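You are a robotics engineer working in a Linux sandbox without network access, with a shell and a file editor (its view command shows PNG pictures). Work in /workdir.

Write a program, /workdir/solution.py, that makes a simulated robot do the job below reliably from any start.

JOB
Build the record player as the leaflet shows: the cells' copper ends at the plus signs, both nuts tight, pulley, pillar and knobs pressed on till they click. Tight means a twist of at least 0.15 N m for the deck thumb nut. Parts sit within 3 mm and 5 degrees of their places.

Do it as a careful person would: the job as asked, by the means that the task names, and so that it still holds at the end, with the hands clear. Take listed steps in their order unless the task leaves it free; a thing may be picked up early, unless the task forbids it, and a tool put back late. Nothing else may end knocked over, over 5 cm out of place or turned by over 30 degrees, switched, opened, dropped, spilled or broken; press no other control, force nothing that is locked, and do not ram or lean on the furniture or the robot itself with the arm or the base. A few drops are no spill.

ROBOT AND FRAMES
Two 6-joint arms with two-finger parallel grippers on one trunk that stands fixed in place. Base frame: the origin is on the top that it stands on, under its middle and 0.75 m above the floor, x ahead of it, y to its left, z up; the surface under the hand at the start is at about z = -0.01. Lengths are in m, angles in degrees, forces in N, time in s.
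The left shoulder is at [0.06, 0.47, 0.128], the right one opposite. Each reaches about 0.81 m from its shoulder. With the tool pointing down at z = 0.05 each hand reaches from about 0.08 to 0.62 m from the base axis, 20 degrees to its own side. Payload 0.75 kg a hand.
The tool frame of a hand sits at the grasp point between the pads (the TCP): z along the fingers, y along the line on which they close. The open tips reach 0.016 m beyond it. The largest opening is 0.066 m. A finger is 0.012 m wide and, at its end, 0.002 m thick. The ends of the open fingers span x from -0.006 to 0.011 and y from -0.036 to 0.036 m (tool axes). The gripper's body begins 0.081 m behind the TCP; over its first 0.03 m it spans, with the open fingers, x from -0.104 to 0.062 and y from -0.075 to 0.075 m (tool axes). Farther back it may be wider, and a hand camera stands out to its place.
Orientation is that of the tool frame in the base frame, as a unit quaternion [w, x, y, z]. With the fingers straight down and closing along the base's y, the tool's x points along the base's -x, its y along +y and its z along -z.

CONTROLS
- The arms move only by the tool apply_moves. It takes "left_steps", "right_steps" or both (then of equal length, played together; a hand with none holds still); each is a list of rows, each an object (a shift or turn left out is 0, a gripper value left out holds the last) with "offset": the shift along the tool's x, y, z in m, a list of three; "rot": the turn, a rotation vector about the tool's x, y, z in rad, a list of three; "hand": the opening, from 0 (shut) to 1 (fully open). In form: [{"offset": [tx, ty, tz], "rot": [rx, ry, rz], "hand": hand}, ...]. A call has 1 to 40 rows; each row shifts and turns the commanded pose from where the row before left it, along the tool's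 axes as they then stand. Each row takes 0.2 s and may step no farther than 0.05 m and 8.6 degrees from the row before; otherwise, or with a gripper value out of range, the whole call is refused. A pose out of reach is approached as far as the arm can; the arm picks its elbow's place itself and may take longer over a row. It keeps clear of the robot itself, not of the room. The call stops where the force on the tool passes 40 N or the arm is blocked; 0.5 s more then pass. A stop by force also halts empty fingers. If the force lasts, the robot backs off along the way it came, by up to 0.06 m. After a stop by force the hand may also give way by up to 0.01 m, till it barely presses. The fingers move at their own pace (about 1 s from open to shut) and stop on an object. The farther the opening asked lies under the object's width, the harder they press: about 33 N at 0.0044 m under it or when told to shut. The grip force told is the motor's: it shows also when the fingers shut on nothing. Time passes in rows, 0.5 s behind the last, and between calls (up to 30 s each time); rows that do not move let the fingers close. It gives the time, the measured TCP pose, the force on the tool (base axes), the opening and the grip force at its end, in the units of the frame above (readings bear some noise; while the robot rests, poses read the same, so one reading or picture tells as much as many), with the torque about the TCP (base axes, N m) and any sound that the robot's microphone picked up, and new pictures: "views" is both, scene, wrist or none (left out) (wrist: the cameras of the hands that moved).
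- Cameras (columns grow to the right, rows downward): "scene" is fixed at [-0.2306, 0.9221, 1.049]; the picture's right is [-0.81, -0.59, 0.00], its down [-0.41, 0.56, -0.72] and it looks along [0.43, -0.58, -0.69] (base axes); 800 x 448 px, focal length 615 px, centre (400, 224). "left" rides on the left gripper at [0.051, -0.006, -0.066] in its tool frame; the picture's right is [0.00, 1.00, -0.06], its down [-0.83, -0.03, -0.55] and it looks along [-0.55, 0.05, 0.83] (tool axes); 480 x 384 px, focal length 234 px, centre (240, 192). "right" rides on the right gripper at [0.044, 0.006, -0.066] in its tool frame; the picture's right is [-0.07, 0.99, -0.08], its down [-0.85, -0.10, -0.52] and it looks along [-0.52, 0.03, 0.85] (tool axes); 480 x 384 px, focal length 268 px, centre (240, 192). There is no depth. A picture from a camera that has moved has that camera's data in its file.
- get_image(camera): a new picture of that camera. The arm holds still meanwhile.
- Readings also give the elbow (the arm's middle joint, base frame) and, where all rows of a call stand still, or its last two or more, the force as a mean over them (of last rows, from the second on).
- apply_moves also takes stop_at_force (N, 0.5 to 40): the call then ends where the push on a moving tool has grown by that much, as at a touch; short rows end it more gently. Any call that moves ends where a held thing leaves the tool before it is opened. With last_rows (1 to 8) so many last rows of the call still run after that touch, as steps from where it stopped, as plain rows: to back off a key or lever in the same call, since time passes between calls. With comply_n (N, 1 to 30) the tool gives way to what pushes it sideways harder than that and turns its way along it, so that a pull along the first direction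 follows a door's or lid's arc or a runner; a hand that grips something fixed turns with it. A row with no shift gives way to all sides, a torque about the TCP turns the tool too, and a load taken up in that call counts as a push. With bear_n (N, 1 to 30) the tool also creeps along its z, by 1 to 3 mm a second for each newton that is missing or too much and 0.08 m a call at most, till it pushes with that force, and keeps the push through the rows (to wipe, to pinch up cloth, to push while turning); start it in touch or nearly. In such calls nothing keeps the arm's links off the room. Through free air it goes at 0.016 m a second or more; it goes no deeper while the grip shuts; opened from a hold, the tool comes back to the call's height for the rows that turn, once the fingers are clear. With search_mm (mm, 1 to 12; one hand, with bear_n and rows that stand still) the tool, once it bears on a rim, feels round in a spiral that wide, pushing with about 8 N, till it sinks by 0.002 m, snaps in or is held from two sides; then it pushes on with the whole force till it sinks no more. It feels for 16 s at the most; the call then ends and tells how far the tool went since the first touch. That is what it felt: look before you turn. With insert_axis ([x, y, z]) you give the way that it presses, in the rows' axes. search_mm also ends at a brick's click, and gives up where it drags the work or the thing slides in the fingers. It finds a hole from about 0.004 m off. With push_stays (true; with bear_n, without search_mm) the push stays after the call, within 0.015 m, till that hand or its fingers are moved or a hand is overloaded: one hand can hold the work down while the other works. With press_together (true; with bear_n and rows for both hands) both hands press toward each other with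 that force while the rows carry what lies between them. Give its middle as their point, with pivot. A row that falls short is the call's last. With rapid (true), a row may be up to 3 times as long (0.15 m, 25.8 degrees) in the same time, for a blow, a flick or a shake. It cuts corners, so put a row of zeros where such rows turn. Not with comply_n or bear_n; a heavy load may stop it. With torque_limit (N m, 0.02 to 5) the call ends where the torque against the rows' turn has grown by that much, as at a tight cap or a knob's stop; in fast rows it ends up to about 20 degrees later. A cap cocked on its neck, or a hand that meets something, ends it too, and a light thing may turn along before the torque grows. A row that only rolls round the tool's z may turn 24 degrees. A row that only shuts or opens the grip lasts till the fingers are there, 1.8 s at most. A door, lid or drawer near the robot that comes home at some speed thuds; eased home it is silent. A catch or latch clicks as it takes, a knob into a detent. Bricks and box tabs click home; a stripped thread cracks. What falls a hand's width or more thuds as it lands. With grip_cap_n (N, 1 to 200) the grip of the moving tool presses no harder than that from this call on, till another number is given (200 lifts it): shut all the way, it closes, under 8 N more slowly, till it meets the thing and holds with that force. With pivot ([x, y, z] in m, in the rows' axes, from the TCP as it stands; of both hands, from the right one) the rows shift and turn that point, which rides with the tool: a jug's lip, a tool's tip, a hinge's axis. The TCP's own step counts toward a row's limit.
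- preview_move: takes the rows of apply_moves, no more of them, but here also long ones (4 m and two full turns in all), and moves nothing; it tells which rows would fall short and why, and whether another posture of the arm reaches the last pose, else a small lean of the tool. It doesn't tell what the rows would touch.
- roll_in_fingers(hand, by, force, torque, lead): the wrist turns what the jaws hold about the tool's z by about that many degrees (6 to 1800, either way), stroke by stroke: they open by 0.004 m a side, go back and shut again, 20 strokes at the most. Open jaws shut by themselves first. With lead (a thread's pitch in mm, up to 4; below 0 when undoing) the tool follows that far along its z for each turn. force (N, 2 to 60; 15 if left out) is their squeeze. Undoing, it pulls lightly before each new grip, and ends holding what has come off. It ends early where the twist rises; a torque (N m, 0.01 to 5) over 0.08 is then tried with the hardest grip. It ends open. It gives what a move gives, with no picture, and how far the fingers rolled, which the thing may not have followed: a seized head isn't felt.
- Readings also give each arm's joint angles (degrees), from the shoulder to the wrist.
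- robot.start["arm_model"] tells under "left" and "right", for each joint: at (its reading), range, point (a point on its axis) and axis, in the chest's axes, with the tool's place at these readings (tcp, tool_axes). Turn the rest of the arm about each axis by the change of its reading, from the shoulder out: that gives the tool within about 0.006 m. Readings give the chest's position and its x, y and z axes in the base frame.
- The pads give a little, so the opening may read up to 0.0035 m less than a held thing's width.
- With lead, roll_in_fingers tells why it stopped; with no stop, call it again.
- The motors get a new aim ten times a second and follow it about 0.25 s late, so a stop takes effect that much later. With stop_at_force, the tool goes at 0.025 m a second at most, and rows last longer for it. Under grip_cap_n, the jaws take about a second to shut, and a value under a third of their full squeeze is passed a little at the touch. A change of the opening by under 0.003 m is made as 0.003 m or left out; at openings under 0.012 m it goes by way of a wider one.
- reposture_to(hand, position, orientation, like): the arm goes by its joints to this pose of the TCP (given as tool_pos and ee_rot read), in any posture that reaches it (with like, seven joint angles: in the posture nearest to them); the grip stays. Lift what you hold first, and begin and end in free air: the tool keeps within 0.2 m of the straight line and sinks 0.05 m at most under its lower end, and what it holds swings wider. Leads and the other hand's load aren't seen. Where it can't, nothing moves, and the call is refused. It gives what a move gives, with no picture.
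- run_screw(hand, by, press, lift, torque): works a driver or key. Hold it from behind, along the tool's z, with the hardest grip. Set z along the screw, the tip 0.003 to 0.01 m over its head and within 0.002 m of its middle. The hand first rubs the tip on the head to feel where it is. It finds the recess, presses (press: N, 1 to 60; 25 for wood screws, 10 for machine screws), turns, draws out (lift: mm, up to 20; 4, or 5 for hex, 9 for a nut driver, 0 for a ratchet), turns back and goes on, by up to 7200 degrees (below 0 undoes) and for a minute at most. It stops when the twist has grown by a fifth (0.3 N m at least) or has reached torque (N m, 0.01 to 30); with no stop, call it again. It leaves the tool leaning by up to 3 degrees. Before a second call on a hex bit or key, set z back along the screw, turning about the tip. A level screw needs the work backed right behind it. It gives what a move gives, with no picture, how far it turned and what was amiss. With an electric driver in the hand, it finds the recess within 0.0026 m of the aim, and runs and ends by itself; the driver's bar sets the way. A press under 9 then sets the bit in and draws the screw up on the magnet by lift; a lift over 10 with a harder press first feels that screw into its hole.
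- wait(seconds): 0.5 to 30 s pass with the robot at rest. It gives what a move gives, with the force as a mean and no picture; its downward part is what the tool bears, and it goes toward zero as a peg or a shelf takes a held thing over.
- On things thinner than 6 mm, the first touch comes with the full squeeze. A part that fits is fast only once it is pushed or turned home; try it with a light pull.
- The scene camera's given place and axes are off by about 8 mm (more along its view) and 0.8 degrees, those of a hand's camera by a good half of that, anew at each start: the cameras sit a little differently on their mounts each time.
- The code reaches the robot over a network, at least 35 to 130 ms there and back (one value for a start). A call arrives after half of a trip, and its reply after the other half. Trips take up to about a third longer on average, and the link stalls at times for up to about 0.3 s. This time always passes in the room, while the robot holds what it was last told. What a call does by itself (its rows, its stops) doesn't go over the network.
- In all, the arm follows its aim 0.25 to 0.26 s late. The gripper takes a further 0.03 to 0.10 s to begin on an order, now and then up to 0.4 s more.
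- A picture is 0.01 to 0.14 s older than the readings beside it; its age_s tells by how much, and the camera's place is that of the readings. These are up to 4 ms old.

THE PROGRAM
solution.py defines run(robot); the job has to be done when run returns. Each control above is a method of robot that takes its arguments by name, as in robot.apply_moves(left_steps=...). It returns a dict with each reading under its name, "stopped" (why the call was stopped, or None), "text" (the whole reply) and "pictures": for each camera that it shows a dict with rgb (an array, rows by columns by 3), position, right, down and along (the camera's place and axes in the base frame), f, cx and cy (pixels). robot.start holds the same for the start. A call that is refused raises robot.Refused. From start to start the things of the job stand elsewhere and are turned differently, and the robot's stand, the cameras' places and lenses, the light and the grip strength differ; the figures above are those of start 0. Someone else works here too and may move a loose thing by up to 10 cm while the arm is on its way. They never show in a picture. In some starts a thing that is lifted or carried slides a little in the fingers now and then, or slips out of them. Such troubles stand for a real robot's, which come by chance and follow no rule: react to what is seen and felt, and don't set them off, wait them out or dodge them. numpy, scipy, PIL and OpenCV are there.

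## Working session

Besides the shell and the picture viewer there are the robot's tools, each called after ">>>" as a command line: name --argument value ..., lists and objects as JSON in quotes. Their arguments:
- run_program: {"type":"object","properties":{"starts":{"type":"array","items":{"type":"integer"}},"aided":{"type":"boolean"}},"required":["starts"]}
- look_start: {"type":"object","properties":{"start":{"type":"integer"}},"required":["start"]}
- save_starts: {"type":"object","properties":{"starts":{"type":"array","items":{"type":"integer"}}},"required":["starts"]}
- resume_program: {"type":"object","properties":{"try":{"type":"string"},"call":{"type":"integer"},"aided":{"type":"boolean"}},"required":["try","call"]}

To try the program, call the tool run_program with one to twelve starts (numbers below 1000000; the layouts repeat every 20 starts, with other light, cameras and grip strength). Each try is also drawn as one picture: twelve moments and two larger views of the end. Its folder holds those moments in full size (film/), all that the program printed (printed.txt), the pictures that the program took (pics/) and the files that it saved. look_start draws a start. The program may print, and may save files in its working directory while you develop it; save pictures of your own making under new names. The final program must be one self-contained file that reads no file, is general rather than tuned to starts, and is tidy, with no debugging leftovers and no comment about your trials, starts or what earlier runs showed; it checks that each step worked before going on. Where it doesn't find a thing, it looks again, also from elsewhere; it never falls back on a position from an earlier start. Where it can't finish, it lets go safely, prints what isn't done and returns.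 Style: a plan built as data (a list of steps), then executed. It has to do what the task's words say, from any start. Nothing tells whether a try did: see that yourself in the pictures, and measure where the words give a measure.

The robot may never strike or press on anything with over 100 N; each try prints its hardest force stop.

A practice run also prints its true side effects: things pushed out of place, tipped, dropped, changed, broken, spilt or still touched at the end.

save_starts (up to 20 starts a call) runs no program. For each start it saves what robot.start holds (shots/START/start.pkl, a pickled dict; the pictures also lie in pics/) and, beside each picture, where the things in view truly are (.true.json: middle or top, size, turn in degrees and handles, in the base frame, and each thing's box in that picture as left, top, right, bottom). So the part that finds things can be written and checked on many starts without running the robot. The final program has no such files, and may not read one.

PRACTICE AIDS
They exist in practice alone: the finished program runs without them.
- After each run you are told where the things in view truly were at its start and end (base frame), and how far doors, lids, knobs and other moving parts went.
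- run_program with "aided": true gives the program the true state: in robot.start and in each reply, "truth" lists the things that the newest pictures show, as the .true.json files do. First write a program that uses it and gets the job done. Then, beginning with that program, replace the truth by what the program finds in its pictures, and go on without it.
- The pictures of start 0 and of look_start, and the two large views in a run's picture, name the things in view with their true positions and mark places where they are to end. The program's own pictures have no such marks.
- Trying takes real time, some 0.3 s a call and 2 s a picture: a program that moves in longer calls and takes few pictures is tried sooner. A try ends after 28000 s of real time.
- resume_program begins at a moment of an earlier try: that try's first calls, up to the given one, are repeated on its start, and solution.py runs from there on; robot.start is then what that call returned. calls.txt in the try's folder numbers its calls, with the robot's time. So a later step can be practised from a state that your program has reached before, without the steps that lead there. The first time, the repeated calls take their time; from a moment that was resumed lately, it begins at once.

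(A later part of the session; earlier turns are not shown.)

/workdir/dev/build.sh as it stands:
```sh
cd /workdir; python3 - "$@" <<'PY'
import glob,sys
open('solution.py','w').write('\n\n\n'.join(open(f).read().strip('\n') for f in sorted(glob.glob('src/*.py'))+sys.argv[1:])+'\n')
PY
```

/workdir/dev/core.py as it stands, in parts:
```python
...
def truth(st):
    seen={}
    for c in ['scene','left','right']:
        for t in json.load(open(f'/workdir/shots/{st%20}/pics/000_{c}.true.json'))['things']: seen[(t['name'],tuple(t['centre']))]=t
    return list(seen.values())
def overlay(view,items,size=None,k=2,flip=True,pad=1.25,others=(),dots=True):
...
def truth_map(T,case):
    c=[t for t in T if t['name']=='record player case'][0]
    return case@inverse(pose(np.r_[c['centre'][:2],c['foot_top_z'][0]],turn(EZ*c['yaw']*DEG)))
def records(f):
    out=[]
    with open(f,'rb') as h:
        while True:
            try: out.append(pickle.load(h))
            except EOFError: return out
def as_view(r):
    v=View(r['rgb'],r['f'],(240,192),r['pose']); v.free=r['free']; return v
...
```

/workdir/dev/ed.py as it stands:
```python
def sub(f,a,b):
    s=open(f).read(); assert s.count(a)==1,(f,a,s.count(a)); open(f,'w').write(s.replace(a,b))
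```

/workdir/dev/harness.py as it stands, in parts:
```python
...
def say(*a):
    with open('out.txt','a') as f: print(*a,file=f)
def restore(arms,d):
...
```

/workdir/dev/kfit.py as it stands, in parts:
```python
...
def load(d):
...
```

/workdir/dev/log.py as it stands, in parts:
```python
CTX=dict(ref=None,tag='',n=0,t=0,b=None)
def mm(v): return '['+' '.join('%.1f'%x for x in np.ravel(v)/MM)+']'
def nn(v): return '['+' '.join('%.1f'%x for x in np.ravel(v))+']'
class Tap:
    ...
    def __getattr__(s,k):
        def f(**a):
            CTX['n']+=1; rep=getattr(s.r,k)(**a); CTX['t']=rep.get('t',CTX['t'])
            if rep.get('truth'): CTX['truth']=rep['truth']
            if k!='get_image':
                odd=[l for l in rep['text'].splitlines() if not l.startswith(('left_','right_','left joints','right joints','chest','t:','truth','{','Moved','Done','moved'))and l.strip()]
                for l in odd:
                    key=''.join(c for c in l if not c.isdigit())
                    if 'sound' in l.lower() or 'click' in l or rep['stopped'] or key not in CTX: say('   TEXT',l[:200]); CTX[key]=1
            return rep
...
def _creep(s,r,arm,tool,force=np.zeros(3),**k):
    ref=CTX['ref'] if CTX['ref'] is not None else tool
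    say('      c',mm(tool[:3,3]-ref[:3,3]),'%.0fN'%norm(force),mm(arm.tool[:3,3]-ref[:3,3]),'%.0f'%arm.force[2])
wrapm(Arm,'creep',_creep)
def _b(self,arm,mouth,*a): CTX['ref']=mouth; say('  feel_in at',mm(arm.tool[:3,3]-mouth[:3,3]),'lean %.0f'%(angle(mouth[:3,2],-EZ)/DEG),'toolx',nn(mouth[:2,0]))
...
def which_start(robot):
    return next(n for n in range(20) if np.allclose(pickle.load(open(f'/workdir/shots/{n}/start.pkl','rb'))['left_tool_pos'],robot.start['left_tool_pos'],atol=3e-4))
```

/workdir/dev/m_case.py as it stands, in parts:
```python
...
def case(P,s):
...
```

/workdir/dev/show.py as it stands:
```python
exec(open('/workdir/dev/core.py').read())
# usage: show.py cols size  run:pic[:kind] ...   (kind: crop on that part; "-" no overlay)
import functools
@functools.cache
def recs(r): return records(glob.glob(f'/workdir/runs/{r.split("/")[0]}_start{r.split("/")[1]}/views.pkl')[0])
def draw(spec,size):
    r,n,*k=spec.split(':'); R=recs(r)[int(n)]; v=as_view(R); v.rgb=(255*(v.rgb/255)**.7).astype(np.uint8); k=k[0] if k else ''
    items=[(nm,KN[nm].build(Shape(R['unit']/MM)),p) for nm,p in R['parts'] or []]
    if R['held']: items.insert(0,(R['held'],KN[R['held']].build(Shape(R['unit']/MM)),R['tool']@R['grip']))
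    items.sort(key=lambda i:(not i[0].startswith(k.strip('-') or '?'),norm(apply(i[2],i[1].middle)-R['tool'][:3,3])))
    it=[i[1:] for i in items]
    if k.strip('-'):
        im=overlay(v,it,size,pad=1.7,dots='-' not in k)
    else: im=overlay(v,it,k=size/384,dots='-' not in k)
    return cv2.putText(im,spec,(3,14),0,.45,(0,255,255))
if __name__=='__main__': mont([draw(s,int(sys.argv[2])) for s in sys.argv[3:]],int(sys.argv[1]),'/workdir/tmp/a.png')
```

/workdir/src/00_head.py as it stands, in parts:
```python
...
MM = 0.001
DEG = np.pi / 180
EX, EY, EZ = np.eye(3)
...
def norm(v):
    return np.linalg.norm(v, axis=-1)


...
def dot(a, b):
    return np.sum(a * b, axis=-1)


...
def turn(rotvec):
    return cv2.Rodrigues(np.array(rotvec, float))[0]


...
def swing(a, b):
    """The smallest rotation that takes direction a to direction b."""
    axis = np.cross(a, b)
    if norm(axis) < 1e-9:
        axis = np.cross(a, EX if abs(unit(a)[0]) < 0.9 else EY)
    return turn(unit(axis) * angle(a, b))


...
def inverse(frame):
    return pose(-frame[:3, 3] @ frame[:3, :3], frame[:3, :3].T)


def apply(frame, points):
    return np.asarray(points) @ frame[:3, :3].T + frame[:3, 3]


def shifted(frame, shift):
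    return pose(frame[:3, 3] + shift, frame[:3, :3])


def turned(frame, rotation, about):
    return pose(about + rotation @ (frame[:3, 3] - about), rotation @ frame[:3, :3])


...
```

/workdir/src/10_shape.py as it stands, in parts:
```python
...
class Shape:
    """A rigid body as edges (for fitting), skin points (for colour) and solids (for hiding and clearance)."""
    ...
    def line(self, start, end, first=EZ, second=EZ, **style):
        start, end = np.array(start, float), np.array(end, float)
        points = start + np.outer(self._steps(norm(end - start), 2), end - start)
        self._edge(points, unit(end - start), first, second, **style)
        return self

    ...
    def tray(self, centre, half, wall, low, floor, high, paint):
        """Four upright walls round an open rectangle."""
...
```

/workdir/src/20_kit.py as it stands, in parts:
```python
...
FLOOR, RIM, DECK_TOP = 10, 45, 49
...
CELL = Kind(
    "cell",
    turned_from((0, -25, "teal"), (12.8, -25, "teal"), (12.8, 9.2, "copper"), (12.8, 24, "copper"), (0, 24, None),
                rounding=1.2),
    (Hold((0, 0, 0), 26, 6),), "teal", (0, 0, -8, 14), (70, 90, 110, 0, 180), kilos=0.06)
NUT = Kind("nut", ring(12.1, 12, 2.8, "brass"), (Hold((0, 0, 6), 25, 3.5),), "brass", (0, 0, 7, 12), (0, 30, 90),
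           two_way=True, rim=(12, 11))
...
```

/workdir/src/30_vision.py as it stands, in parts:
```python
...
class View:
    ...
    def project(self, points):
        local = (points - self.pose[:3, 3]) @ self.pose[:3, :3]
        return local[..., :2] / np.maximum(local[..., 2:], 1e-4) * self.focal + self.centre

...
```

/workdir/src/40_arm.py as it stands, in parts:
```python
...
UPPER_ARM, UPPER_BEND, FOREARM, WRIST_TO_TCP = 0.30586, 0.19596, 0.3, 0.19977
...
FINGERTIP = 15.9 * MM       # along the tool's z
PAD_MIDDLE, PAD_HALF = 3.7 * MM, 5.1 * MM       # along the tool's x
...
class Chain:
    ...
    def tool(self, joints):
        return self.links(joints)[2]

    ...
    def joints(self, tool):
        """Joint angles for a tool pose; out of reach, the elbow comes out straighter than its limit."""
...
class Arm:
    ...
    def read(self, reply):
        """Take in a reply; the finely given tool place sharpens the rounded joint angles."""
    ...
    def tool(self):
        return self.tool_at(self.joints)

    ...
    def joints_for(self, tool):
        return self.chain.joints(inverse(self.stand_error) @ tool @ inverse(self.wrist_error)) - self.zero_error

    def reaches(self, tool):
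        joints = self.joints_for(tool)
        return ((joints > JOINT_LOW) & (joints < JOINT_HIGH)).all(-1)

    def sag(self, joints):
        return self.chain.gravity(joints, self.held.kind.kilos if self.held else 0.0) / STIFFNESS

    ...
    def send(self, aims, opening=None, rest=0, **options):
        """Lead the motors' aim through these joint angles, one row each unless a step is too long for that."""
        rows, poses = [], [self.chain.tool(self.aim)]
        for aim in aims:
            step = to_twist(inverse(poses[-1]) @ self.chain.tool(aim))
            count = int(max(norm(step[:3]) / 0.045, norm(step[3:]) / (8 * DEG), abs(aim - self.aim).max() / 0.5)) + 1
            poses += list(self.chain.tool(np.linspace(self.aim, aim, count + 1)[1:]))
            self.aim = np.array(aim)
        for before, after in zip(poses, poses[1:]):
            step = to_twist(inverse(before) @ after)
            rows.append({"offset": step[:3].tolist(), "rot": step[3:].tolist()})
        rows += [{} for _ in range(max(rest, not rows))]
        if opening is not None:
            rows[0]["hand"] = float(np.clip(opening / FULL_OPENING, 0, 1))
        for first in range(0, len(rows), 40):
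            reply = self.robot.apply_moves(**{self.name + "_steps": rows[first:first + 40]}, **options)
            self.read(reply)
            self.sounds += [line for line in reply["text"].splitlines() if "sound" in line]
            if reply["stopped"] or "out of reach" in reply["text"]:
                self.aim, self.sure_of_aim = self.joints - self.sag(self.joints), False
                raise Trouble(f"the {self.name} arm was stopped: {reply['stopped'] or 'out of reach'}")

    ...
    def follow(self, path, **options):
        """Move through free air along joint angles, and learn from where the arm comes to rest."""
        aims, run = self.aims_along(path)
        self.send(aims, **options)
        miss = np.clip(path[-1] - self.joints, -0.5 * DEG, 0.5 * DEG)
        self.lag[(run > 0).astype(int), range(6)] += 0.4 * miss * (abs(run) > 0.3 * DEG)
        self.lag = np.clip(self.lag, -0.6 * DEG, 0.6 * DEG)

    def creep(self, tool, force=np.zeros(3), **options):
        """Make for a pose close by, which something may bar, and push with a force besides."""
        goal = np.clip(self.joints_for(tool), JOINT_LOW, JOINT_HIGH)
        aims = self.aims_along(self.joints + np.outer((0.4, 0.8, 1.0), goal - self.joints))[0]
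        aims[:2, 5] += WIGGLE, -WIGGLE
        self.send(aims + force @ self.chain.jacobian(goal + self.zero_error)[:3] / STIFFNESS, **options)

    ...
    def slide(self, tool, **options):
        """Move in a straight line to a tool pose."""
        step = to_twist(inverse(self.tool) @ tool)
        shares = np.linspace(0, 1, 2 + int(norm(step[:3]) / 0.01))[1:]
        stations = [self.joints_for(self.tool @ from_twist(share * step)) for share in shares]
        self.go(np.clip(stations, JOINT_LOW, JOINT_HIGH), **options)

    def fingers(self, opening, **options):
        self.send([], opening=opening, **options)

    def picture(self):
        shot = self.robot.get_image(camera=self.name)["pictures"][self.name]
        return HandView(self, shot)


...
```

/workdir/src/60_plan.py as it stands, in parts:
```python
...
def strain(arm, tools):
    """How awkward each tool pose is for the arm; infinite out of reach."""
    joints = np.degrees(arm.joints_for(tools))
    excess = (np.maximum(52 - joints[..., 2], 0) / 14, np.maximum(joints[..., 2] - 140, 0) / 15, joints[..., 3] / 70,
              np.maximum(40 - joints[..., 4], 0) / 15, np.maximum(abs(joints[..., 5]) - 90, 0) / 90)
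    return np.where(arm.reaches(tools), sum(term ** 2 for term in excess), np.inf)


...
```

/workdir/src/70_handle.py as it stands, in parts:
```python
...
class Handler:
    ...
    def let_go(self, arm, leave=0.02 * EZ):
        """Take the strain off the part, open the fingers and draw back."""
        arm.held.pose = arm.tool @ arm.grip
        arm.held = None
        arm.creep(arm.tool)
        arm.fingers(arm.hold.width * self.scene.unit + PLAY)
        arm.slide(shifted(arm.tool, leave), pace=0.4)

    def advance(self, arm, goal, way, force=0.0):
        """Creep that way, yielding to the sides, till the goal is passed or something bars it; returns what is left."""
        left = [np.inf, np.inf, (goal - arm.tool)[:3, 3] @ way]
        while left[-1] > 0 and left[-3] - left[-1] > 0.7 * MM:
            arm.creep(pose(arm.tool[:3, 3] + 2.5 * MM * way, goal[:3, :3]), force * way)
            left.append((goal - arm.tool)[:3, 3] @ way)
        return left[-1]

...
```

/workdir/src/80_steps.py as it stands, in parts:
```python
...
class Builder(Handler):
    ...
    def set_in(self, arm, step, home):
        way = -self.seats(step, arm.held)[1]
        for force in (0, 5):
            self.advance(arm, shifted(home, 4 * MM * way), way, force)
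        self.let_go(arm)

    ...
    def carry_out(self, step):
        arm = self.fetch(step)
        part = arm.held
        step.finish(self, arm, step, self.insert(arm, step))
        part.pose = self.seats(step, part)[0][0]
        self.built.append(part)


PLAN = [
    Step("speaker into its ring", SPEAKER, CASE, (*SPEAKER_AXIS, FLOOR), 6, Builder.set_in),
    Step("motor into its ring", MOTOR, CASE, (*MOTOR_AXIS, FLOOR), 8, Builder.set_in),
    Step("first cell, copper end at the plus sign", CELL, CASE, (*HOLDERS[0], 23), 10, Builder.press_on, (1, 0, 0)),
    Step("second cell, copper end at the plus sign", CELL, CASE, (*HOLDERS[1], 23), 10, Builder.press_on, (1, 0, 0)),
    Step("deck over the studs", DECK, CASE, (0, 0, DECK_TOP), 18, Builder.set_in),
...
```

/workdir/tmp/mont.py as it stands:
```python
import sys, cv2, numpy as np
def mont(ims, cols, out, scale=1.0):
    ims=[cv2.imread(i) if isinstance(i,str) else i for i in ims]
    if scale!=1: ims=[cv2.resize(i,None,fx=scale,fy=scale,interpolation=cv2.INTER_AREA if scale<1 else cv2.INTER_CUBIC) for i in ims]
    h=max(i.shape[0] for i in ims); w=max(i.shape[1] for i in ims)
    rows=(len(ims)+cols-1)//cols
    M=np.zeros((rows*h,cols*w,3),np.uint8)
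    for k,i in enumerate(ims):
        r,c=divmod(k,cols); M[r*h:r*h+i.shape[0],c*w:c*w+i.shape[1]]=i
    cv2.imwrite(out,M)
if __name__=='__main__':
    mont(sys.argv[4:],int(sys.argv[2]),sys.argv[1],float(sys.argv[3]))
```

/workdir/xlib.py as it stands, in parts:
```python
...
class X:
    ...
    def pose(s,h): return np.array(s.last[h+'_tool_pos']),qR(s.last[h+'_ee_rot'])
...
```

```bash
cd /workdir && for s in 9 6; do cat runs/015_start$s/out.txt | cut -c1-170 | sed 's/^ *//' | grep -v "^c \[0.0 0.0 0.0\]"; done; grep -v " c \[" runs/015_start3/out.txt | cut -c1-220
```

```text
STEP deck over the studs 2 1.6
inspect deck moved [-0.3 0.0 -0.2] tilt 0 pic 1
picked left refit [1.0 -0.0 -0.0] off [0.0 -0.1 -0.4] w 22.0/22.2 28N pic 2
grip moved [0.1 0.1 -0.5] [-0.4 0.2 -0.2] pic 3
base moved [0.0 0.0 0.0]
grip moved [0.1 0.1 0.0] [-0.0 -0.0 -0.0] pic 4
base moved [0.0 0.0 0.0]
feel_in at [0.5 0.9 3.8] lean 4 toolx [-1.0 0.2]
c [0.0 0.0 2.5] 0N [0.3 1.0 1.8] -3
c [-0.0 -0.0 -4.0] 0N [-0.7 0.2 -4.9] 1
IN at [-0.7 0.2 -4.9]
c [-0.7 0.2 -7.4] 0N [-0.7 -0.3 -7.8] 1
c [-0.7 -0.3 -10.3] 0N [0.4 -0.5 -11.3] 0
c [0.4 -0.5 -13.8] 0N [0.5 -0.5 -13.5] -3
c [0.5 -0.5 -16.0] 0N [0.3 -0.9 -15.4] 3
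c [0.3 -0.9 -17.9] 0N [0.2 -0.9 -15.5] 3
c [0.2 -0.9 -18.0] 0N [0.4 -0.9 -15.4] 4
c [0.4 -0.9 -17.9] 5N [0.4 -0.9 -15.5] 6
c [0.4 -0.9 -18.0] 5N [0.4 -0.9 -15.5] 7
c [0.4 -0.9 -15.5] 0N [0.1 -0.7 -15.5] -1
truth [([0.371, -0.012, 0.07], 0, [0.054, 0.086]), ([0.226, -0.382, 0.016], 0, [0.01, 0.022]), ([0.357, -0.38, 0.016], 0, [0.01, 0.022])]
STEP first nut tight 35 55.8
inspect nut moved [0.2 0.0 -0.4] tilt 0 pic 7
picked right refit [0.3 -0.2 0.1] off [0.7 -0.0 -1.1] w 22.7/23.7 28N pic 8
grip moved [-0.3 0.0 0.4] [0.0 -0.1 0.0] pic 9
base moved [1.0 0.6 1.6]
grip moved [-0.1 0.0 0.1] [0.1 0.1 0.0] pic 10
base moved [-0.2 -0.1 0.2]
feel_in at [-0.1 -0.2 3.0] lean 0 toolx [-0.1 -1.0]
c [0.0 0.0 2.5] 0N [0.3 0.8 3.0] -0
c [-0.0 -0.0 -4.0] 0N [0.5 -0.1 -2.6] 4
IN at [0.5 -0.1 -2.6]
c [0.5 -0.1 -5.1] 0N [0.5 0.0 -2.6] 2
c [0.5 0.0 -5.1] 0N [0.8 0.2 -2.6] 10
c [0.8 0.2 -5.1] 5N [0.8 0.2 -2.6] 10
c [0.8 0.2 -5.1] 5N [0.8 0.4 -2.6] 11
c [0.8 0.4 -2.6] 0N [0.8 0.4 -2.7] 3
truth [([0.277, -0.104, 0.07], 90, [0.053, 0.087]), ([0.357, -0.38, 0.016], 0, [0.01, 0.022])]
STEP motor into its ring 2 1.6
inspect motor moved [0.0 0.4 -0.7] tilt 0 pic 1
picked right refit [0.6 -0.0 0.1] off [-0.0 -0.0 -0.6] w 26.9/28.2 32N pic 2
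grip moved [0.0 -0.3 -0.3] [-0.6 1.3 0.1] pic 3
base moved [0.3 0.1 -0.1]
grip moved [0.1 0.0 -0.2] [-0.1 0.0 0.0] pic 4
base moved [0.1 0.7 -0.5]
feel_in at [0.6 0.4 4.6] lean 9 toolx [-0.8 -0.6]
c [0.0 0.0 2.5] 0N [0.5 -0.0 3.6] 0
c [-0.0 -0.0 -4.0] 0N [-0.1 -0.4 -4.3] -1
IN at [-0.1 -0.4 -4.3]
c [-0.1 -0.4 -6.8] 0N [-0.5 -0.5 -7.4] 0
c [-0.5 -0.5 -9.9] 0N [-0.3 -0.5 -7.5] 4
c [-0.3 -0.5 -10.0] 0N [-0.3 -0.3 -7.5] 6
c [-0.3 -0.3 -10.0] 5N [-0.2 -0.4 -7.7] 4
c [-0.2 -0.4 -10.2] 5N [-0.1 -0.1 -7.6] 4
c [-0.1 -0.1 -7.6] 0N [0.2 0.1 -7.5] 1
truth [([0.498, -0.074, 0.046], 0, [0.021, 0.071]), ([0.358, -0.223, 0.017], 0, [0.011, 0.022])]
STEP pulley pressed on 32 50.1
inspect pulley moved [-0.0 0.1 0.1] tilt 0 pic 7
picked right refit [-0.1 0.1 0.0] off [-1.1 0.0 0.3] w 12.0/13.2 32N pic 8
grip moved [0.3 -0.2 -0.0] [-0.1 -0.0 0.0] pic 9
base moved [0.3 -0.2 0.4]
grip moved [0.2 -0.0 -0.3] [-0.1 -0.0 0.0] pic 10
base moved [-0.1 0.3 -0.2]
feel_in at [-0.3 -0.4 3.9] lean 14 toolx [-0.7 -0.6]
c [0.0 0.0 2.5] 0N [0.3 0.5 0.2] 4
c [-0.0 -0.0 -4.0] 0N [1.1 1.5 0.4] 9
c [-0.3 -0.4 2.5] 0N [1.2 1.0 6.4] -2
c [-0.3 -0.4 0.0] 0N [-0.2 -0.0 1.7] 3
c [-0.3 -0.4 -4.0] 0N [0.7 0.7 0.0] 10
c [-0.8 -0.7 2.5] 0N [-0.6 -0.7 2.7] -4
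c [-0.8 -0.7 0.0] 0N [-1.2 -1.0 -1.1] -1
c [-0.8 -0.7 -4.0] 0N [-0.4 -0.7 -3.3] 3
IN at [-0.4 -0.7 -3.3]
c [-0.4 -0.7 -5.8] 0N [-0.1 -0.1 -5.3] 2
c [-0.1 -0.1 -7.8] 0N [-0.2 -0.0 -5.5] -0
c [-0.2 -0.0 -8.0] 0N [1.1 1.1 -5.8] 5
c [1.1 1.1 -8.3] 6N [0.8 0.7 -6.0] 3
c [0.8 0.7 -8.5] 6N [0.8 0.9 -6.2] 11
c [0.8 0.9 -8.7] 12N [0.4 0.7 -6.6] 13
c [0.4 0.7 -9.1] 12N [0.3 0.5 -6.7] 14
c [0.3 0.5 -9.2] 18N [0.1 0.4 -7.6] 18
c [0.1 0.4 -10.1] 18N [0.3 0.4 -10.0] 16
TEXT heard: snap
c [0.3 0.4 -12.5] 18N [0.1 0.2 -13.4] 15
c [0.1 0.2 -13.4] 0N [-0.2 -0.3 -13.1] -0
truth [([0.498, -0.074, 0.069], 0, [0.063, 0.074])]
STEP platter on its boss 2 1.6
  inspect platter moved [-0.3 0.3 0.4] tilt 0 pic 1
  picked right refit [-0.2 -0.0 0.3] off [-0.5 0.0 0.6] w 35.3/36.3 33N pic 2
   TEXT right hand out of reach, approached as far as the arm can: row 22 (row 22: the arm would meet the robot's body; short by 0.02 m and 1.0 degrees)
TROUBLE the right arm was stopped: out of reach
   TEXT heard: thud
```

```bash
cd /workdir && cat runs/015_start4/out.txt | cut -c1-170 | sed 's/^ *//' | grep -v "^c \[0.0 0.0 0.0\]" | head -75
```

```text
STEP first cell, copper end at the plus sign 2 1.5
inspect cell moved [0.5 -0.2 -0.1] tilt 90 pic 1
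picked left refit [-0.2 0.3 0.1] off [-0.6 -0.0 -1.5] w 23.7/24.6 33N pic 2
grip moved [0.1 0.2 -0.6] [-0.0 -0.5 0.2] pic 3
base moved [0.1 0.5 -0.0]
grip moved [-0.0 0.1 0.1] [0.0 -0.0 -0.2] pic 4
base moved [0.2 -0.1 0.1]
feel_in at [-0.3 0.0 2.4] lean 9 toolx [-0.1 -1.0]
c [-0.0 0.0 2.5] 0N [-0.5 0.4 2.4] -2
c [0.0 -0.0 -3.0] 0N [0.1 0.6 -0.3] 4
c [-0.1 -0.7 2.5] 0N [0.6 -0.2 2.4] -2
c [-0.1 -0.7 -0.0] 0N [-0.3 -0.1 -0.3] -1
c [-0.1 -0.7 -3.0] 0N [0.2 -0.4 -0.4] 1
c [-0.9 -0.4 2.5] 0N [-0.5 0.7 1.2] -2
c [-0.9 -0.4 -0.0] 0N [-1.4 0.1 -0.4] -2
c [-0.9 -0.4 -3.0] 0N [-1.4 0.2 -0.4] 9
c [-0.5 -0.7 2.5] 0N [-1.1 0.2 1.9] -2
c [-0.5 -0.7 -0.0] 0N [-0.1 -0.6 -0.1] -1
c [-0.5 -0.7 -3.0] 0N [0.7 -0.4 -0.5] 4
c [-0.9 -0.8 2.5] 0N [-0.9 -0.2 1.3] -2
c [-0.9 -0.8 -0.0] 0N [-0.1 -0.0 0.4] -0
c [-0.9 -0.8 -3.0] 0N [0.2 -0.2 -0.4] 11
c [-1.4 -1.1 2.5] 0N [-0.5 -0.5 0.8] -5
c [-1.4 -1.1 -0.0] 0N [-0.8 -1.1 1.2] 3
c [-1.4 -1.1 -3.0] 0N [-0.5 -0.3 -0.4] 4
c [-1.3 0.3 2.5] 0N [-1.2 0.2 -0.5] -1
c [-1.3 0.3 -0.0] 0N [-1.2 0.2 -0.5] -1
c [-1.3 0.3 -3.0] 0N [-0.7 -0.0 -0.6] 4
c [0.5 0.4 2.5] 0N [0.0 0.0 1.4] -2
c [0.5 0.4 0.0] 0N [0.3 -0.2 -0.3] 2
c [0.5 0.4 -3.0] 0N [0.9 -0.5 -0.6] 4
c [-1.2 1.2 2.5] 0N [-0.7 0.9 1.7] -2
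c [-1.2 1.2 -0.0] 0N [-0.8 0.9 1.1] 2
c [-1.2 1.2 -3.0] 0N [-0.2 0.5 -0.4] 9
c [0.4 0.9 2.5] 0N [0.5 1.0 2.0] -1
c [0.4 0.9 0.0] 0N [1.1 0.5 -0.2] -0
c [0.4 0.9 -3.0] 0N [1.5 0.4 -0.5] 2
c [-1.2 -0.9 2.5] 0N [-0.4 -0.0 2.3] -5
c [-1.2 -0.9 -0.0] 0N [-0.6 -0.5 -0.3] 2
c [-1.2 -0.9 -3.0] 0N [-0.4 -0.5 -0.4] 2
c [-0.2 1.3 2.5] 0N [-0.8 1.1 0.2] -4
c [-0.2 1.3 -0.0] 0N [-0.8 0.2 -0.6] -1
c [-0.2 1.3 -3.0] 0N [-0.5 -0.0 -0.5] 3
c [0.2 1.7 2.5] 0N [0.5 0.5 4.0] -1
c [0.2 1.7 0.0] 0N [0.8 1.2 1.1] 3
c [0.2 1.7 -3.0] 0N [1.2 0.9 -0.7] 5
c [-1.2 1.9 2.5] 0N [-0.7 1.1 0.4] -2
c [-1.2 1.9 -0.0] 0N [-1.9 1.0 -0.3] -1
c [-1.2 1.9 -3.0] 0N [-0.5 -0.4 -0.4] 2
c [-1.3 2.4 2.5] 0N [-0.7 2.0 2.3] -4
c [-1.3 2.4 -0.0] 0N [-1.6 1.1 0.7] -2
c [-1.3 2.4 -3.0] 0N [-1.3 1.1 -0.3] 4
c [-0.4 -0.4 2.5] 0N [0.4 -0.1 2.8] -0
c [-0.4 -0.4 -0.0] 0N [-0.3 -1.1 2.0] -2
c [-0.4 -0.4 -3.0] 0N [0.2 -0.4 -0.4] 6
c [-0.3 2.3 2.5] 0N [0.0 1.4 2.1] -2
c [-0.3 2.3 -0.0] 0N [-0.2 1.6 1.7] -1
c [-0.3 2.3 -3.0] 0N [0.0 1.2 -0.5] 8
c [-0.4 -0.6 2.5] 0N [0.5 0.2 1.7] -2
c [-0.4 -0.6 -0.0] 0N [1.6 -0.8 0.3] 2
c [-0.4 -0.6 -3.0] 0N [1.2 -0.3 -0.7] 4
c [-0.7 -1.0 2.5] 0N [0.1 -0.1 1.8] -4
c [-0.7 -1.0 -0.0] 0N [-0.6 -0.0 0.2] 2
c [-0.7 -1.0 -3.0] 0N [-0.1 -0.1 -0.4] 4
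c [-0.7 -1.4 2.5] 0N [0.9 -2.3 4.2] -2
c [-0.7 -1.4 -0.0] 0N [-0.0 -1.7 2.2] 2
c [-0.7 -1.4 -3.0] 0N [0.5 -0.4 -0.7] 3
c [-0.8 -1.8 2.5] 0N [-0.3 -1.2 1.0] -1
c [-0.8 -1.8 -0.0] 0N [1.7 -1.1 1.3] 4
c [-0.8 -1.8 -3.0] 0N [0.6 -0.8 0.9] -0
c [-1.5 -1.9 2.5] 0N [-1.1 -0.6 0.6] -3
c [-1.5 -1.9 -0.0] 0N [-1.1 -1.0 0.6] -2
c [-1.4 -1.9 -3.0] 0N [-1.0 -0.4 -0.6] 4
c [-1.3 -2.2 2.5] 0N [-0.6 -1.4 1.4] -4
c [-1.3 -2.2 -0.0] 0N [-0.3 -0.9 0.5] 0
```

```bash
cd /workdir && grep -v " c \[" runs/015_start4/out.txt | tail -8 | cut -c1-200; python3 - <<'EOF'
exec(open('/workdir/dev/core.py').read())
R=records('/workdir/runs/015_start4/views.pkl'); print(len(R))
ims=[]
for n in (3,5,6):
    r=R[n]; v=as_view(r); case=r['parts'][0][1]; c=v.project(apply(case,np.array([-60,36,20])*r['unit']))
    k=3.0; im=cv2.warpAffine((255*(r['rgb'][...,::-1]/255)**.55).astype(np.uint8),np.array([[-k,0,260+k*c[0]],[0,-k,260+k*c[1]]]),(520,520),flags=cv2.INTER_CUBIC); ims.append(im)
mont(ims,3,'/workdir/tmp/a.png')
EOF
```

```text
  picked left refit [-0.2 0.4 -0.3] off [4.5 0.1 1.6] w 23.2/24.6 33N pic 8
  grip moved [-1.1 0.2 -1.4] [-0.1 0.7 0.9] pic 9
  base moved [0.9 -0.7 0.0]
  grip moved [0.1 -0.0 -0.1] [-0.0 0.1 0.3] pic 10
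  base moved [-0.3 0.1 -0.0]
  feel_in at [-1.0 0.3 0.8] lean 7 toolx [0.1 1.0]
  IN at [0.3 0.6 -2.2]
  truth [([0.249, 0.12, 0.021], 11, [0.007, 0.036]), ([0.397, 0.062, 0.039], 10, [0.024, 0.053])]
12
```

View /workdir/tmp/a.png

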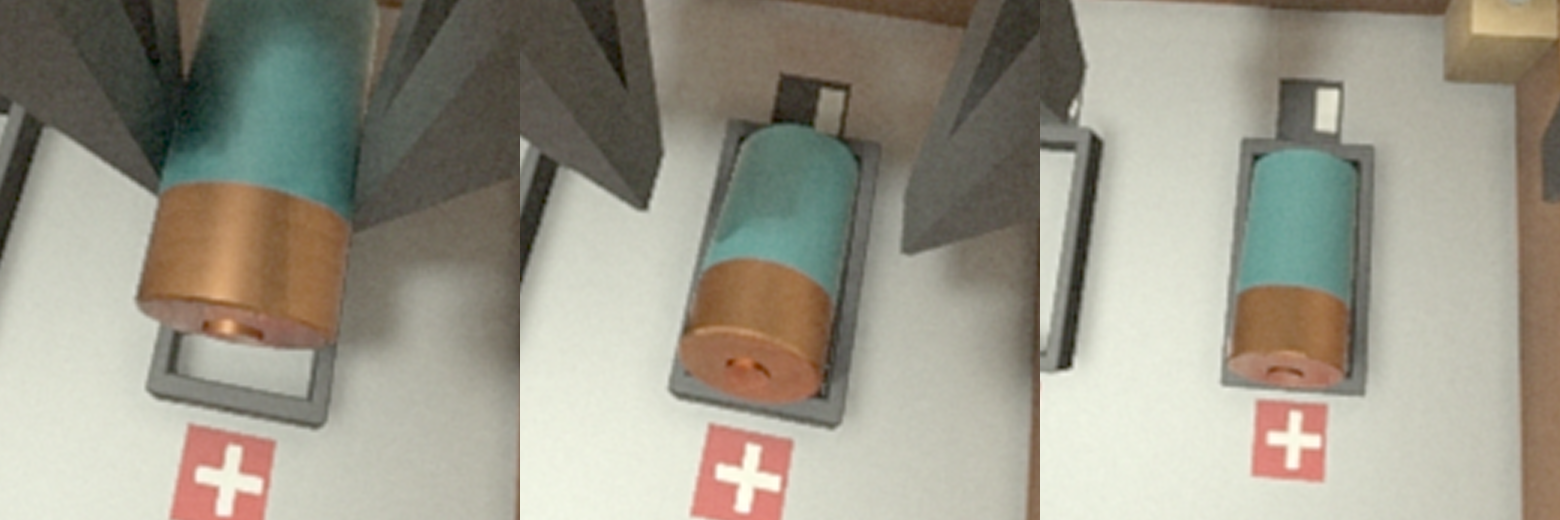

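```bash
cd /workdir && tail -24 runs/015_start4/out.txt | cut -c1-100| sed 's/^ *//'; python3 - <<'EOF'
exec(open('/workdir/dev/core.py').read())
R=records('/workdir/runs/015_start4/views.pkl')
for n in (5,6,7,8,11):
    r=R[n]; case=r['parts'][0][1]
    print(n,[apply(inverse(case),p[:3,3])/r['unit'] for k,p in r['parts'] if k=='cell'],[(t['centre'],t['tilt']) for t in r['truth'] if 'cell' in t['name']],[t['foot_top_z'] for t in r['truth'] if 'case' in t['name']])
EOF
```

```text
c [0.0 0.0 0.0] 0N [0.1 -0.6 0.0] 0
c [0.0 0.0 0.0] 0N [0.5 -0.4 -0.6] -2
picked left refit [-0.2 0.4 -0.3] off [4.5 0.1 1.6] w 23.2/24.6 33N pic 8
grip moved [-1.1 0.2 -1.4] [-0.1 0.7 0.9] pic 9
base moved [0.9 -0.7 0.0]
grip moved [0.1 -0.0 -0.1] [-0.0 0.1 0.3] pic 10
base moved [-0.3 0.1 -0.0]
feel_in at [-1.0 0.3 0.8] lean 7 toolx [0.1 1.0]
c [-0.0 -0.0 2.5] 0N [-0.0 0.2 1.1] -5
c [0.0 0.0 0.0] 0N [0.2 0.7 -1.7] -2
c [0.0 0.0 -3.0] 0N [0.3 0.6 -2.2] -2
IN at [0.3 0.6 -2.2]
c [0.3 0.6 -4.7] 0N [0.2 0.4 -2.2] 2
c [0.2 0.4 -4.7] 0N [0.3 0.2 -2.2] 4
c [0.3 0.2 -4.7] 6N [0.3 0.1 -2.2] 12
c [0.3 0.1 -4.7] 6N [0.3 0.1 -2.1] 10
c [0.3 0.1 -4.6] 12N [0.4 0.2 -2.1] 11
c [0.4 0.2 -4.6] 12N [0.4 0.0 -2.2] 14
c [0.4 0.0 -4.7] 18N [0.4 0.2 -2.3] 12
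c [0.4 0.2 -4.8] 18N [0.4 -0.0 -2.3] 16
c [0.4 -0.0 -4.8] 24N [0.6 -0.0 -2.3] 21
c [0.6 -0.0 -4.8] 24N [0.5 0.1 -2.3] 24
c [0.5 0.1 -2.3] 0N [0.0 0.0 -2.1] -1
truth [([0.249, 0.12, 0.021], 11, [0.007, 0.036]), ([0.397, 0.062, 0.039], 10, [0.024, 0.053])]
5 [array([-55.62,  34.19,  32.7 ]), array([-109.03, -195.76,   10.8 ])] [([0.248, 0.12, 0.021], 11), ([0.463, 0.056, 0.037], 21)] [[0.009, 0.069]]
6 [array([-55.62,  34.19,  32.7 ]), array([-109.03, -195.76,   10.8 ])] [([0.248, 0.12, 0.021], 11), ([0.463, 0.056, 0.037], 21)] [[0.009, 0.069]]
7 [array([-55.62,  34.19,  32.7 ]), array([-109.03, -195.76,   10.8 ])] [([0.248, 0.12, 0.021], 11), ([0.463, 0.056, 0.037], 21)] [[0.009, 0.069]]
8 [array([-57.36,  35.28,  29.51]), array([-109.03, -195.76,   10.8 ])] [([0.248, 0.12, 0.021], 11), ([0.463, 0.056, 0.037], 21)] [[0.009, 0.069]]
11 [array([-60., -36.,  23.]), array([-109.09, -196.62,   10.82])] [([0.249, 0.12, 0.021], 11), ([0.397, 0.062, 0.039], 10)] [[0.009, 0.069]]
```

```bash
cd /workdir && grep inspect runs/015_start4/out.txt; python3 - <<'EOF'
exec(open('/workdir/dev/show.py').read().replace("__name__=='__main__'","0"))
R=records('/workdir/runs/015_start4/views.pkl'); print(len(R))
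ims=[]
for n,y in ((7,36),(9,-36),(10,-36),(11,-36)):
    r=R[n]; v=as_view(r); case=r['parts'][0][1]; c=v.project(apply(case,np.array([-55,y,20])*r['unit']))
    k=3.0; im=cv2.warpAffine((255*(r['rgb'][...,::-1]/255)**.55).astype(np.uint8),np.array([[-k,0,200+k*c[0]],[0,-k,260+k*c[1]]]),(400,460),flags=cv2.INTER_CUBIC); ims.append(im)
mont(ims,4,'/workdir/tmp/a.png')
EOF
```

```text
  inspect cell moved [0.5 -0.2 -0.1] tilt 90 pic 1
  inspect cell moved [1.2 1.5 -3.2] tilt 72 pic 7
12
```

View /workdir/tmp/a.png

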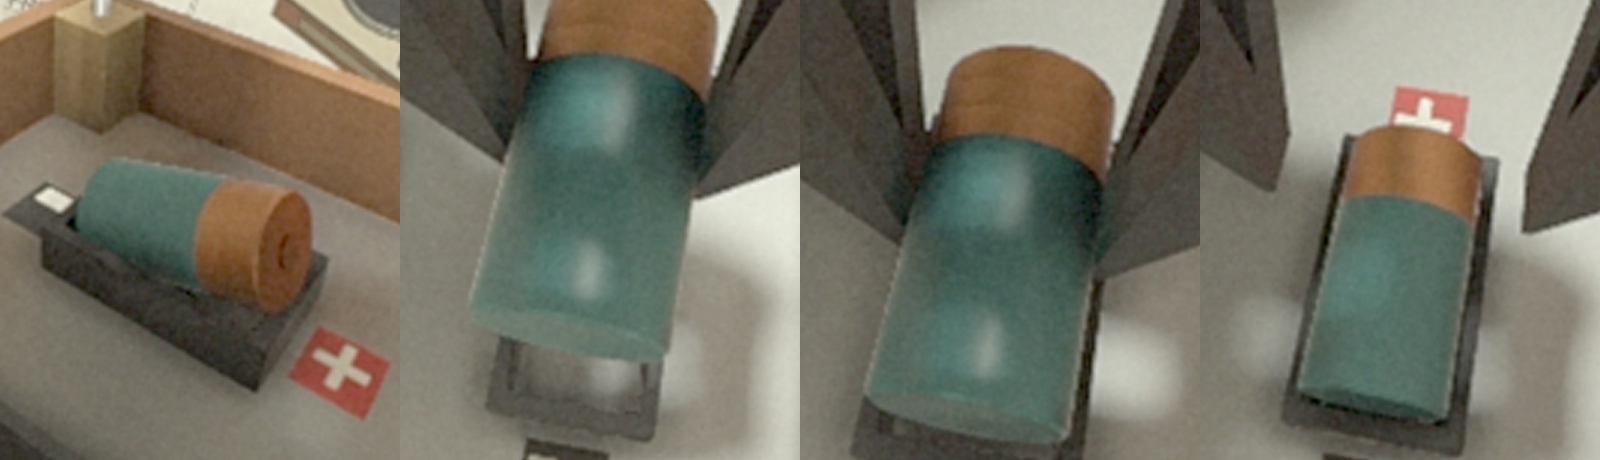

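```bash
cd /workdir && grep -B12 TROUBLE runs/015_start4/out.txt | grep -v " 2.5\]\|0.0\] 0N" ; python3 - <<'EOF'
exec(open('/workdir/dev/show.py').read().replace("__name__=='__main__'","0"))
R=records('/workdir/runs/015_start4/views.pkl'); print(len(R))
ims=[]
for n,y in ((4,36),(7,-36),(10,-36),(11,-36)):
    r=R[n]; v=as_view(r); case=r['parts'][0][1]; s=r['unit']/MM; v.rgb=(255*(v.rgb/255)**.55).astype(np.uint8)
    h=Shape(s).tray((-60,y),(29.6,16.9),3.4,10,10,20.3,'black'); it=[(h,case)]
    if r['held']: it.append((CELL.build(Shape(s)),r['tool']@r['grip']))
    if n==11: it.append((CELL.build(Shape(s)),case@pose(np.array([-60,-36,31])*r['unit'],swing(EZ,EX))))
    ims.append(overlay(v,it,440,pad=1.6))
mont(ims,4,'/workdir/tmp/a.png')
EOF
```

```text
      c [-1.4 -3.9 -3.0] 0N [0.9 -0.4 -0.5] 7
      c [-1.7 -4.3 -3.0] 0N [0.9 -1.7 0.7] 8
      c [-2.3 -4.3 -3.0] 0N [-1.8 -4.5 0.2] 4
      c [-1.9 -3.4 -3.0] 0N [-2.0 -4.0 -0.3] 8
TROUBLE the cell did not find its seat
12
```

View /workdir/tmp/a.png

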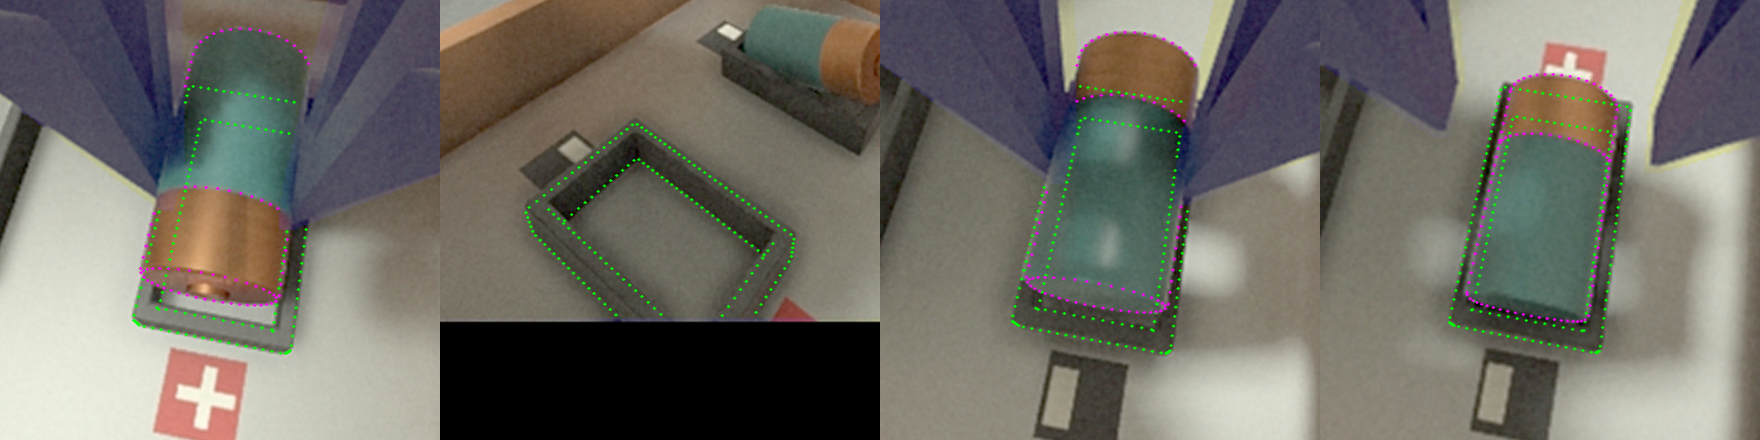

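```bash
cd /workdir && python3 - <<'EOF'
exec(open('/workdir/dev/core.py').read())
for st in range(20):
    T=truth(st); c=[t for t in T if 'case' in t['name']][0]; s=c['size'][0]/.28
    print(st,'%.3f'%s,[(t['tilt'],round((t['centre'][2]-c['foot_top_z'][0])*1000),round(t['size'][0]/s*1000,1),round(t['size'][1]/s*1000,1)) for t in T if 'cell' in t['name']])
for f in sorted(glob.glob('/workdir/runs/011_start*/views.pkl'))+['/workdir/runs/015_start4/views.pkl']:
    R=records(f); print(f)
    for n,r in enumerate(R):
        if r['held']=='cell':
            P=r['tool']@r['grip']; t=min([t for t in r['truth'] if 'cell' in t['name']],key=lambda t:norm(t['centre']-P[:3,3])); c=[t for t in r['truth'] if 'case' in t['name']]
            M=truth_map(r['truth'],r['parts'][0][1]); print('  ',n,t['tilt'],t['yaw'],(apply(M,t['centre'])-P[:3,3])/MM@r['parts'][0][1][:3,:3],'finger roll %.1f'%np.degrees(np.arcsin(r['tool'][2,1])))
EOF
for s in 9 12 14; do sed -n '/first cell/,$p' runs/011_start$s/out.txt | grep " 3N" | head -12 | sed 's/.*-> //; s/\].*/]/' | tr '\n' ' '; echo; done
```

```text
0 0.971 [(11, 12, 49.4, 25.7), (11, 12, 49.4, 25.7)]
1 0.954 [(0, 1, 50.3, 26.2), (0, 1, 50.3, 26.2)]
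2 0.986 [(11, 13, 49.7, 26.4), (19, 7, 49.7, 26.4)]
3 0.957 [(0, 0, 50.1, 26.1), (11, 12, 50.1, 26.1)]
4 0.946 [(11, 12, 49.7, 26.4), (11, 12, 49.7, 26.4)]
5 0.968 [(112, 1, 49.6, 25.8), (11, 12, 49.6, 25.8)]
6 0.943 [(12, 1, 49.8, 26.5), (11, 12, 49.8, 26.5)]
7 0.932 [(0, 1, 50.4, 25.7), (0, 1, 50.4, 25.7)]
8 0.986 [(11, 12, 49.7, 26.4), (26, 13, 49.7, 26.4)]
9 0.950 [(0, 12, 50.5, 26.3), (0, 1, 50.5, 26.3)]
10 0.982 [(0, 13, 49.9, 26.5), (0, 1, 49.9, 26.5)]
11 0.979 [(129, 1, 50.1, 25.5), (56, 1, 50.1, 25.5)]
12 0.939 [(0, 1, 50.0, 25.6), (11, 12, 50.0, 25.6)]
13 0.982 [(8, 13, 49.9, 26.5), (11, 13, 49.9, 26.5)]
14 0.989 [(55, 1, 49.5, 26.3), (11, 13, 49.5, 26.3)]
15 0.971 [(11, 12, 50.4, 25.7), (11, 12, 50.4, 25.7)]
16 0.979 [(0, 13, 50.1, 25.5), (0, 1, 50.1, 25.5)]
17 0.982 [(11, 13, 49.9, 25.5), (19, 8, 49.9, 25.5)]
18 0.986 [(11, 12, 49.7, 26.4), (21, 7, 49.7, 26.4)]
19 0.986 [(0, 1, 49.7, 26.4), (0, 12, 49.7, 26.4)]
/workdir/runs/011_start12/views.pkl
/workdir/runs/011_start14/views.pkl
   20 10 -105.0 [ 1.7  -0.53  1.21] finger roll -0.0
   21 10 -104.0 [-0.13  0.36  0.6 ] finger roll -0.4
/workdir/runs/011_start4/views.pkl
   9 15 -95.0 [ 0.36 -0.57 -0.31] finger roll -0.5
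   10 15 -94.0 [-0.05 -0.24  1.01] finger roll -0.1
/workdir/runs/011_start9/views.pkl
/workdir/runs/015_start4/views.pkl
   3 16 -94.0 [ 0.94 -0.73  1.61] finger roll -0.1
   4 15 -93.0 [-0.22 -0.77  0.3 ] finger roll 0.3
   9 10 -96.0 [ 1.52 -0.82  1.67] finger roll 0.8
   10 10 -95.0 [0.85 0.83 0.96] finger roll 0.2


[0.8 0.2 -2.0] [0.4 -0.5 -1.7] [-0.0 0.7 -1.4] [-0.3 0.0 -1.6] [-1.3 0.0 -1.7] [2.0 -0.7 -1.8] [2.3 -0.4 -2.0] [2.1 -0.0 -1.9] [-1.4 1.4 -1.9] [-0.6 0.1 -1.7] [-0.6 1.2 -1.6] [1.1 0.6 -1.8] 
```

```bash
cd /workdir
cat > /tmp/e.py <<'EOF'
exec(open('/workdir/dev/ed.py').read())
sub('/workdir/src/40_arm.py','''if "sound" in line]''','''if line.startswith("heard")]''')
sub('/workdir/src/60_plan.py','''    return np.where(arm.reaches(tools), sum(''','''    span = (tools[..., :3, 3] - WRIST_TO_TCP * tools[..., :3, 2] - arm.chain.shoulder)[..., :2]
    to_trunk = -arm.chain.shoulder[:2]
    past_trunk = norm(span * np.clip(span @ to_trunk / dot(span, span), 0, 1)[..., None] - to_trunk) > 0.09
    return np.where(arm.reaches(tools) & past_trunk, sum(''')
sub('/workdir/dev/log.py',"if 'sound' in l.lower() or","if 'heard' in l.lower() or")
sub('/workdir/dev/log.py',"    ref=CTX['ref'] if CTX['ref'] is not None else tool\n","    ref=CTX['ref']\n    if ref is None: return say('      m',mm(arm.tool[:3,3]-tool[:3,3]))\n")
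EOF
python3 /tmp/e.py; cat >> dev/log.py <<'EOF'
def tell(b,name,arm=None):
    if arm: arm.picture()
    T=CTX.get('truth') or []; c=[t for t in T if 'case' in t['name']] or CTX.get('case'); CTX['case']=c
    for t in T:
        if {'knob':'cap'}.get(name,name) in t['name'] and c:
            M=inverse(pose(np.r_[c[0]['centre'][:2],c[0]['foot_top_z'][0]],turn(EZ*c[0]['yaw']*DEG)))
            say('  truth',t['name'],nn(apply(M,t['centre'])/b.scene.unit),'tilt',t['tilt'],'yaw',t['yaw'],{k:v for k,v in t.items() if k not in ('name','centre','size','yaw','tilt','foot_top_z','box')} or '')
EOF
cat > body.py <<'EOF'
import dataclasses
def shut_tamp(b,arm,top,forces):
    arm.fingers(0.0); T=pose(top,arm.tool[:3,:3])@pose((-PAD_MIDDLE,0,-FINGERTIP)); CTX['ref']=T
    arm.slide(shifted(T,14*MM*EZ),pace=.4)
    for f in forces: b.advance(arm,shifted(T,-2*MM*EZ),-EZ,f)
    arm.slide(shifted(T,25*MM*EZ),pace=.4)
def cell_in(b,arm,step,home):
    Builder.set_in(b,arm,step,home); tell(b,'cell',arm)
    shut_tamp(b,arm,apply(b.scene.case.pose,np.add(step.seat,(0,0,13))*b.scene.unit),(0,8,16,24)); tell(b,'cell',arm)
def nut_on(b,arm,step,home):
    b.advance(arm,home,-EZ); c=apply(arm.tool@arm.grip,6*b.scene.unit*EZ); T0=arm.tool; w=arm.opening
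    def at(psi,dz=0): return arm.joints_for(shifted(turned(T0,turn(T0[:3,2]*psi),c),(arm.tool[2,3]-T0[2,3]+dz)*EZ))
    psi=0; lo,hi=-120*DEG-arm.joints[5],165*DEG-arm.joints[5]
    for stroke in range(3):
        while psi<hi-24*DEG:
            arm.follow([at(psi+k*7.5*DEG,-1.5*MM) for k in (1,2,3)]); psi+=22.5*DEG
            say('   turn %.0f'%(psi/DEG),mm(apply(arm.tool@arm.grip,6*b.scene.unit*EZ)-c),'%.0f'%arm.force[2],'%.2f'%arm.torque[2],'w%.1f'%(arm.opening/MM))
        tell(b,'nut',arm)
        arm.creep(arm.tool); arm.fingers(w+10*MM); tell(b,'nut',arm)
        arm.follow([at(p) for p in np.linspace(psi,lo,40)]); psi=lo; arm.fingers(0.0)
    b.let_go(arm)
def nut_roll(b,arm,step,home):
    b.advance(arm,home,-EZ)
    for k in range(4):
        rep=arm.robot.roll_in_fingers(hand=arm.name,by=720,force=15,torque=0.25,lead=1.5); arm.read(rep); say('  rolled',mm((arm.tool-home)[:3,3]),[l for l in rep['text'].splitlines() if 'roll' in l]); tell(b,'nut',arm)
    arm.aim=arm.joints-arm.sag(arm.joints); b.let_go(arm)
def run(robot):
    b=CTX['b']=Builder(Tap(robot)); st=which_start(robot); sc=b.scene=restore(b.arms,pickle.load(open(f'/workdir/tmp/scene{st}.pkl','rb'))); b.built=[sc.case]
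    todo={4:[2,3],9:[4,5],6:[4,5],3:[4,7,12,13,14]}[st]
    fi=Builder.feel_in
    Builder.feel_in=lambda s,arm,m,w,e: fi(s,arm,m,w,-1*MM if arm.held.kind in (CELL,NUT) else e)
    for i in todo:
        step=PLAN[i]; say('STEP',step.what,CTX['n'],CTX['t']); CTX['tag']=step.what; CTX['ref']=None
        if i==3: object.__setattr__(CELL.holds[0],'bite',2)
        if step.kind is CELL: step=dataclasses.replace(step,finish=cell_in)
        if step.kind is NUT: step=dataclasses.replace(step,finish=nut_on if st==9 else nut_roll); globals()['PAD_MIDDLE']=2*MM
        try: b.carry_out(step)
        except Trouble as e:
            say('TROUBLE',e); return
        for a in b.arms:
            if a.tool[2,3]<.2: a.slide(shifted(a.tool,.02*EZ)); tell(b,step.kind.name,a)
EOF
bash dev/build.sh dev/harness.py dev/log.py body.py
```

```text
(no output)
```

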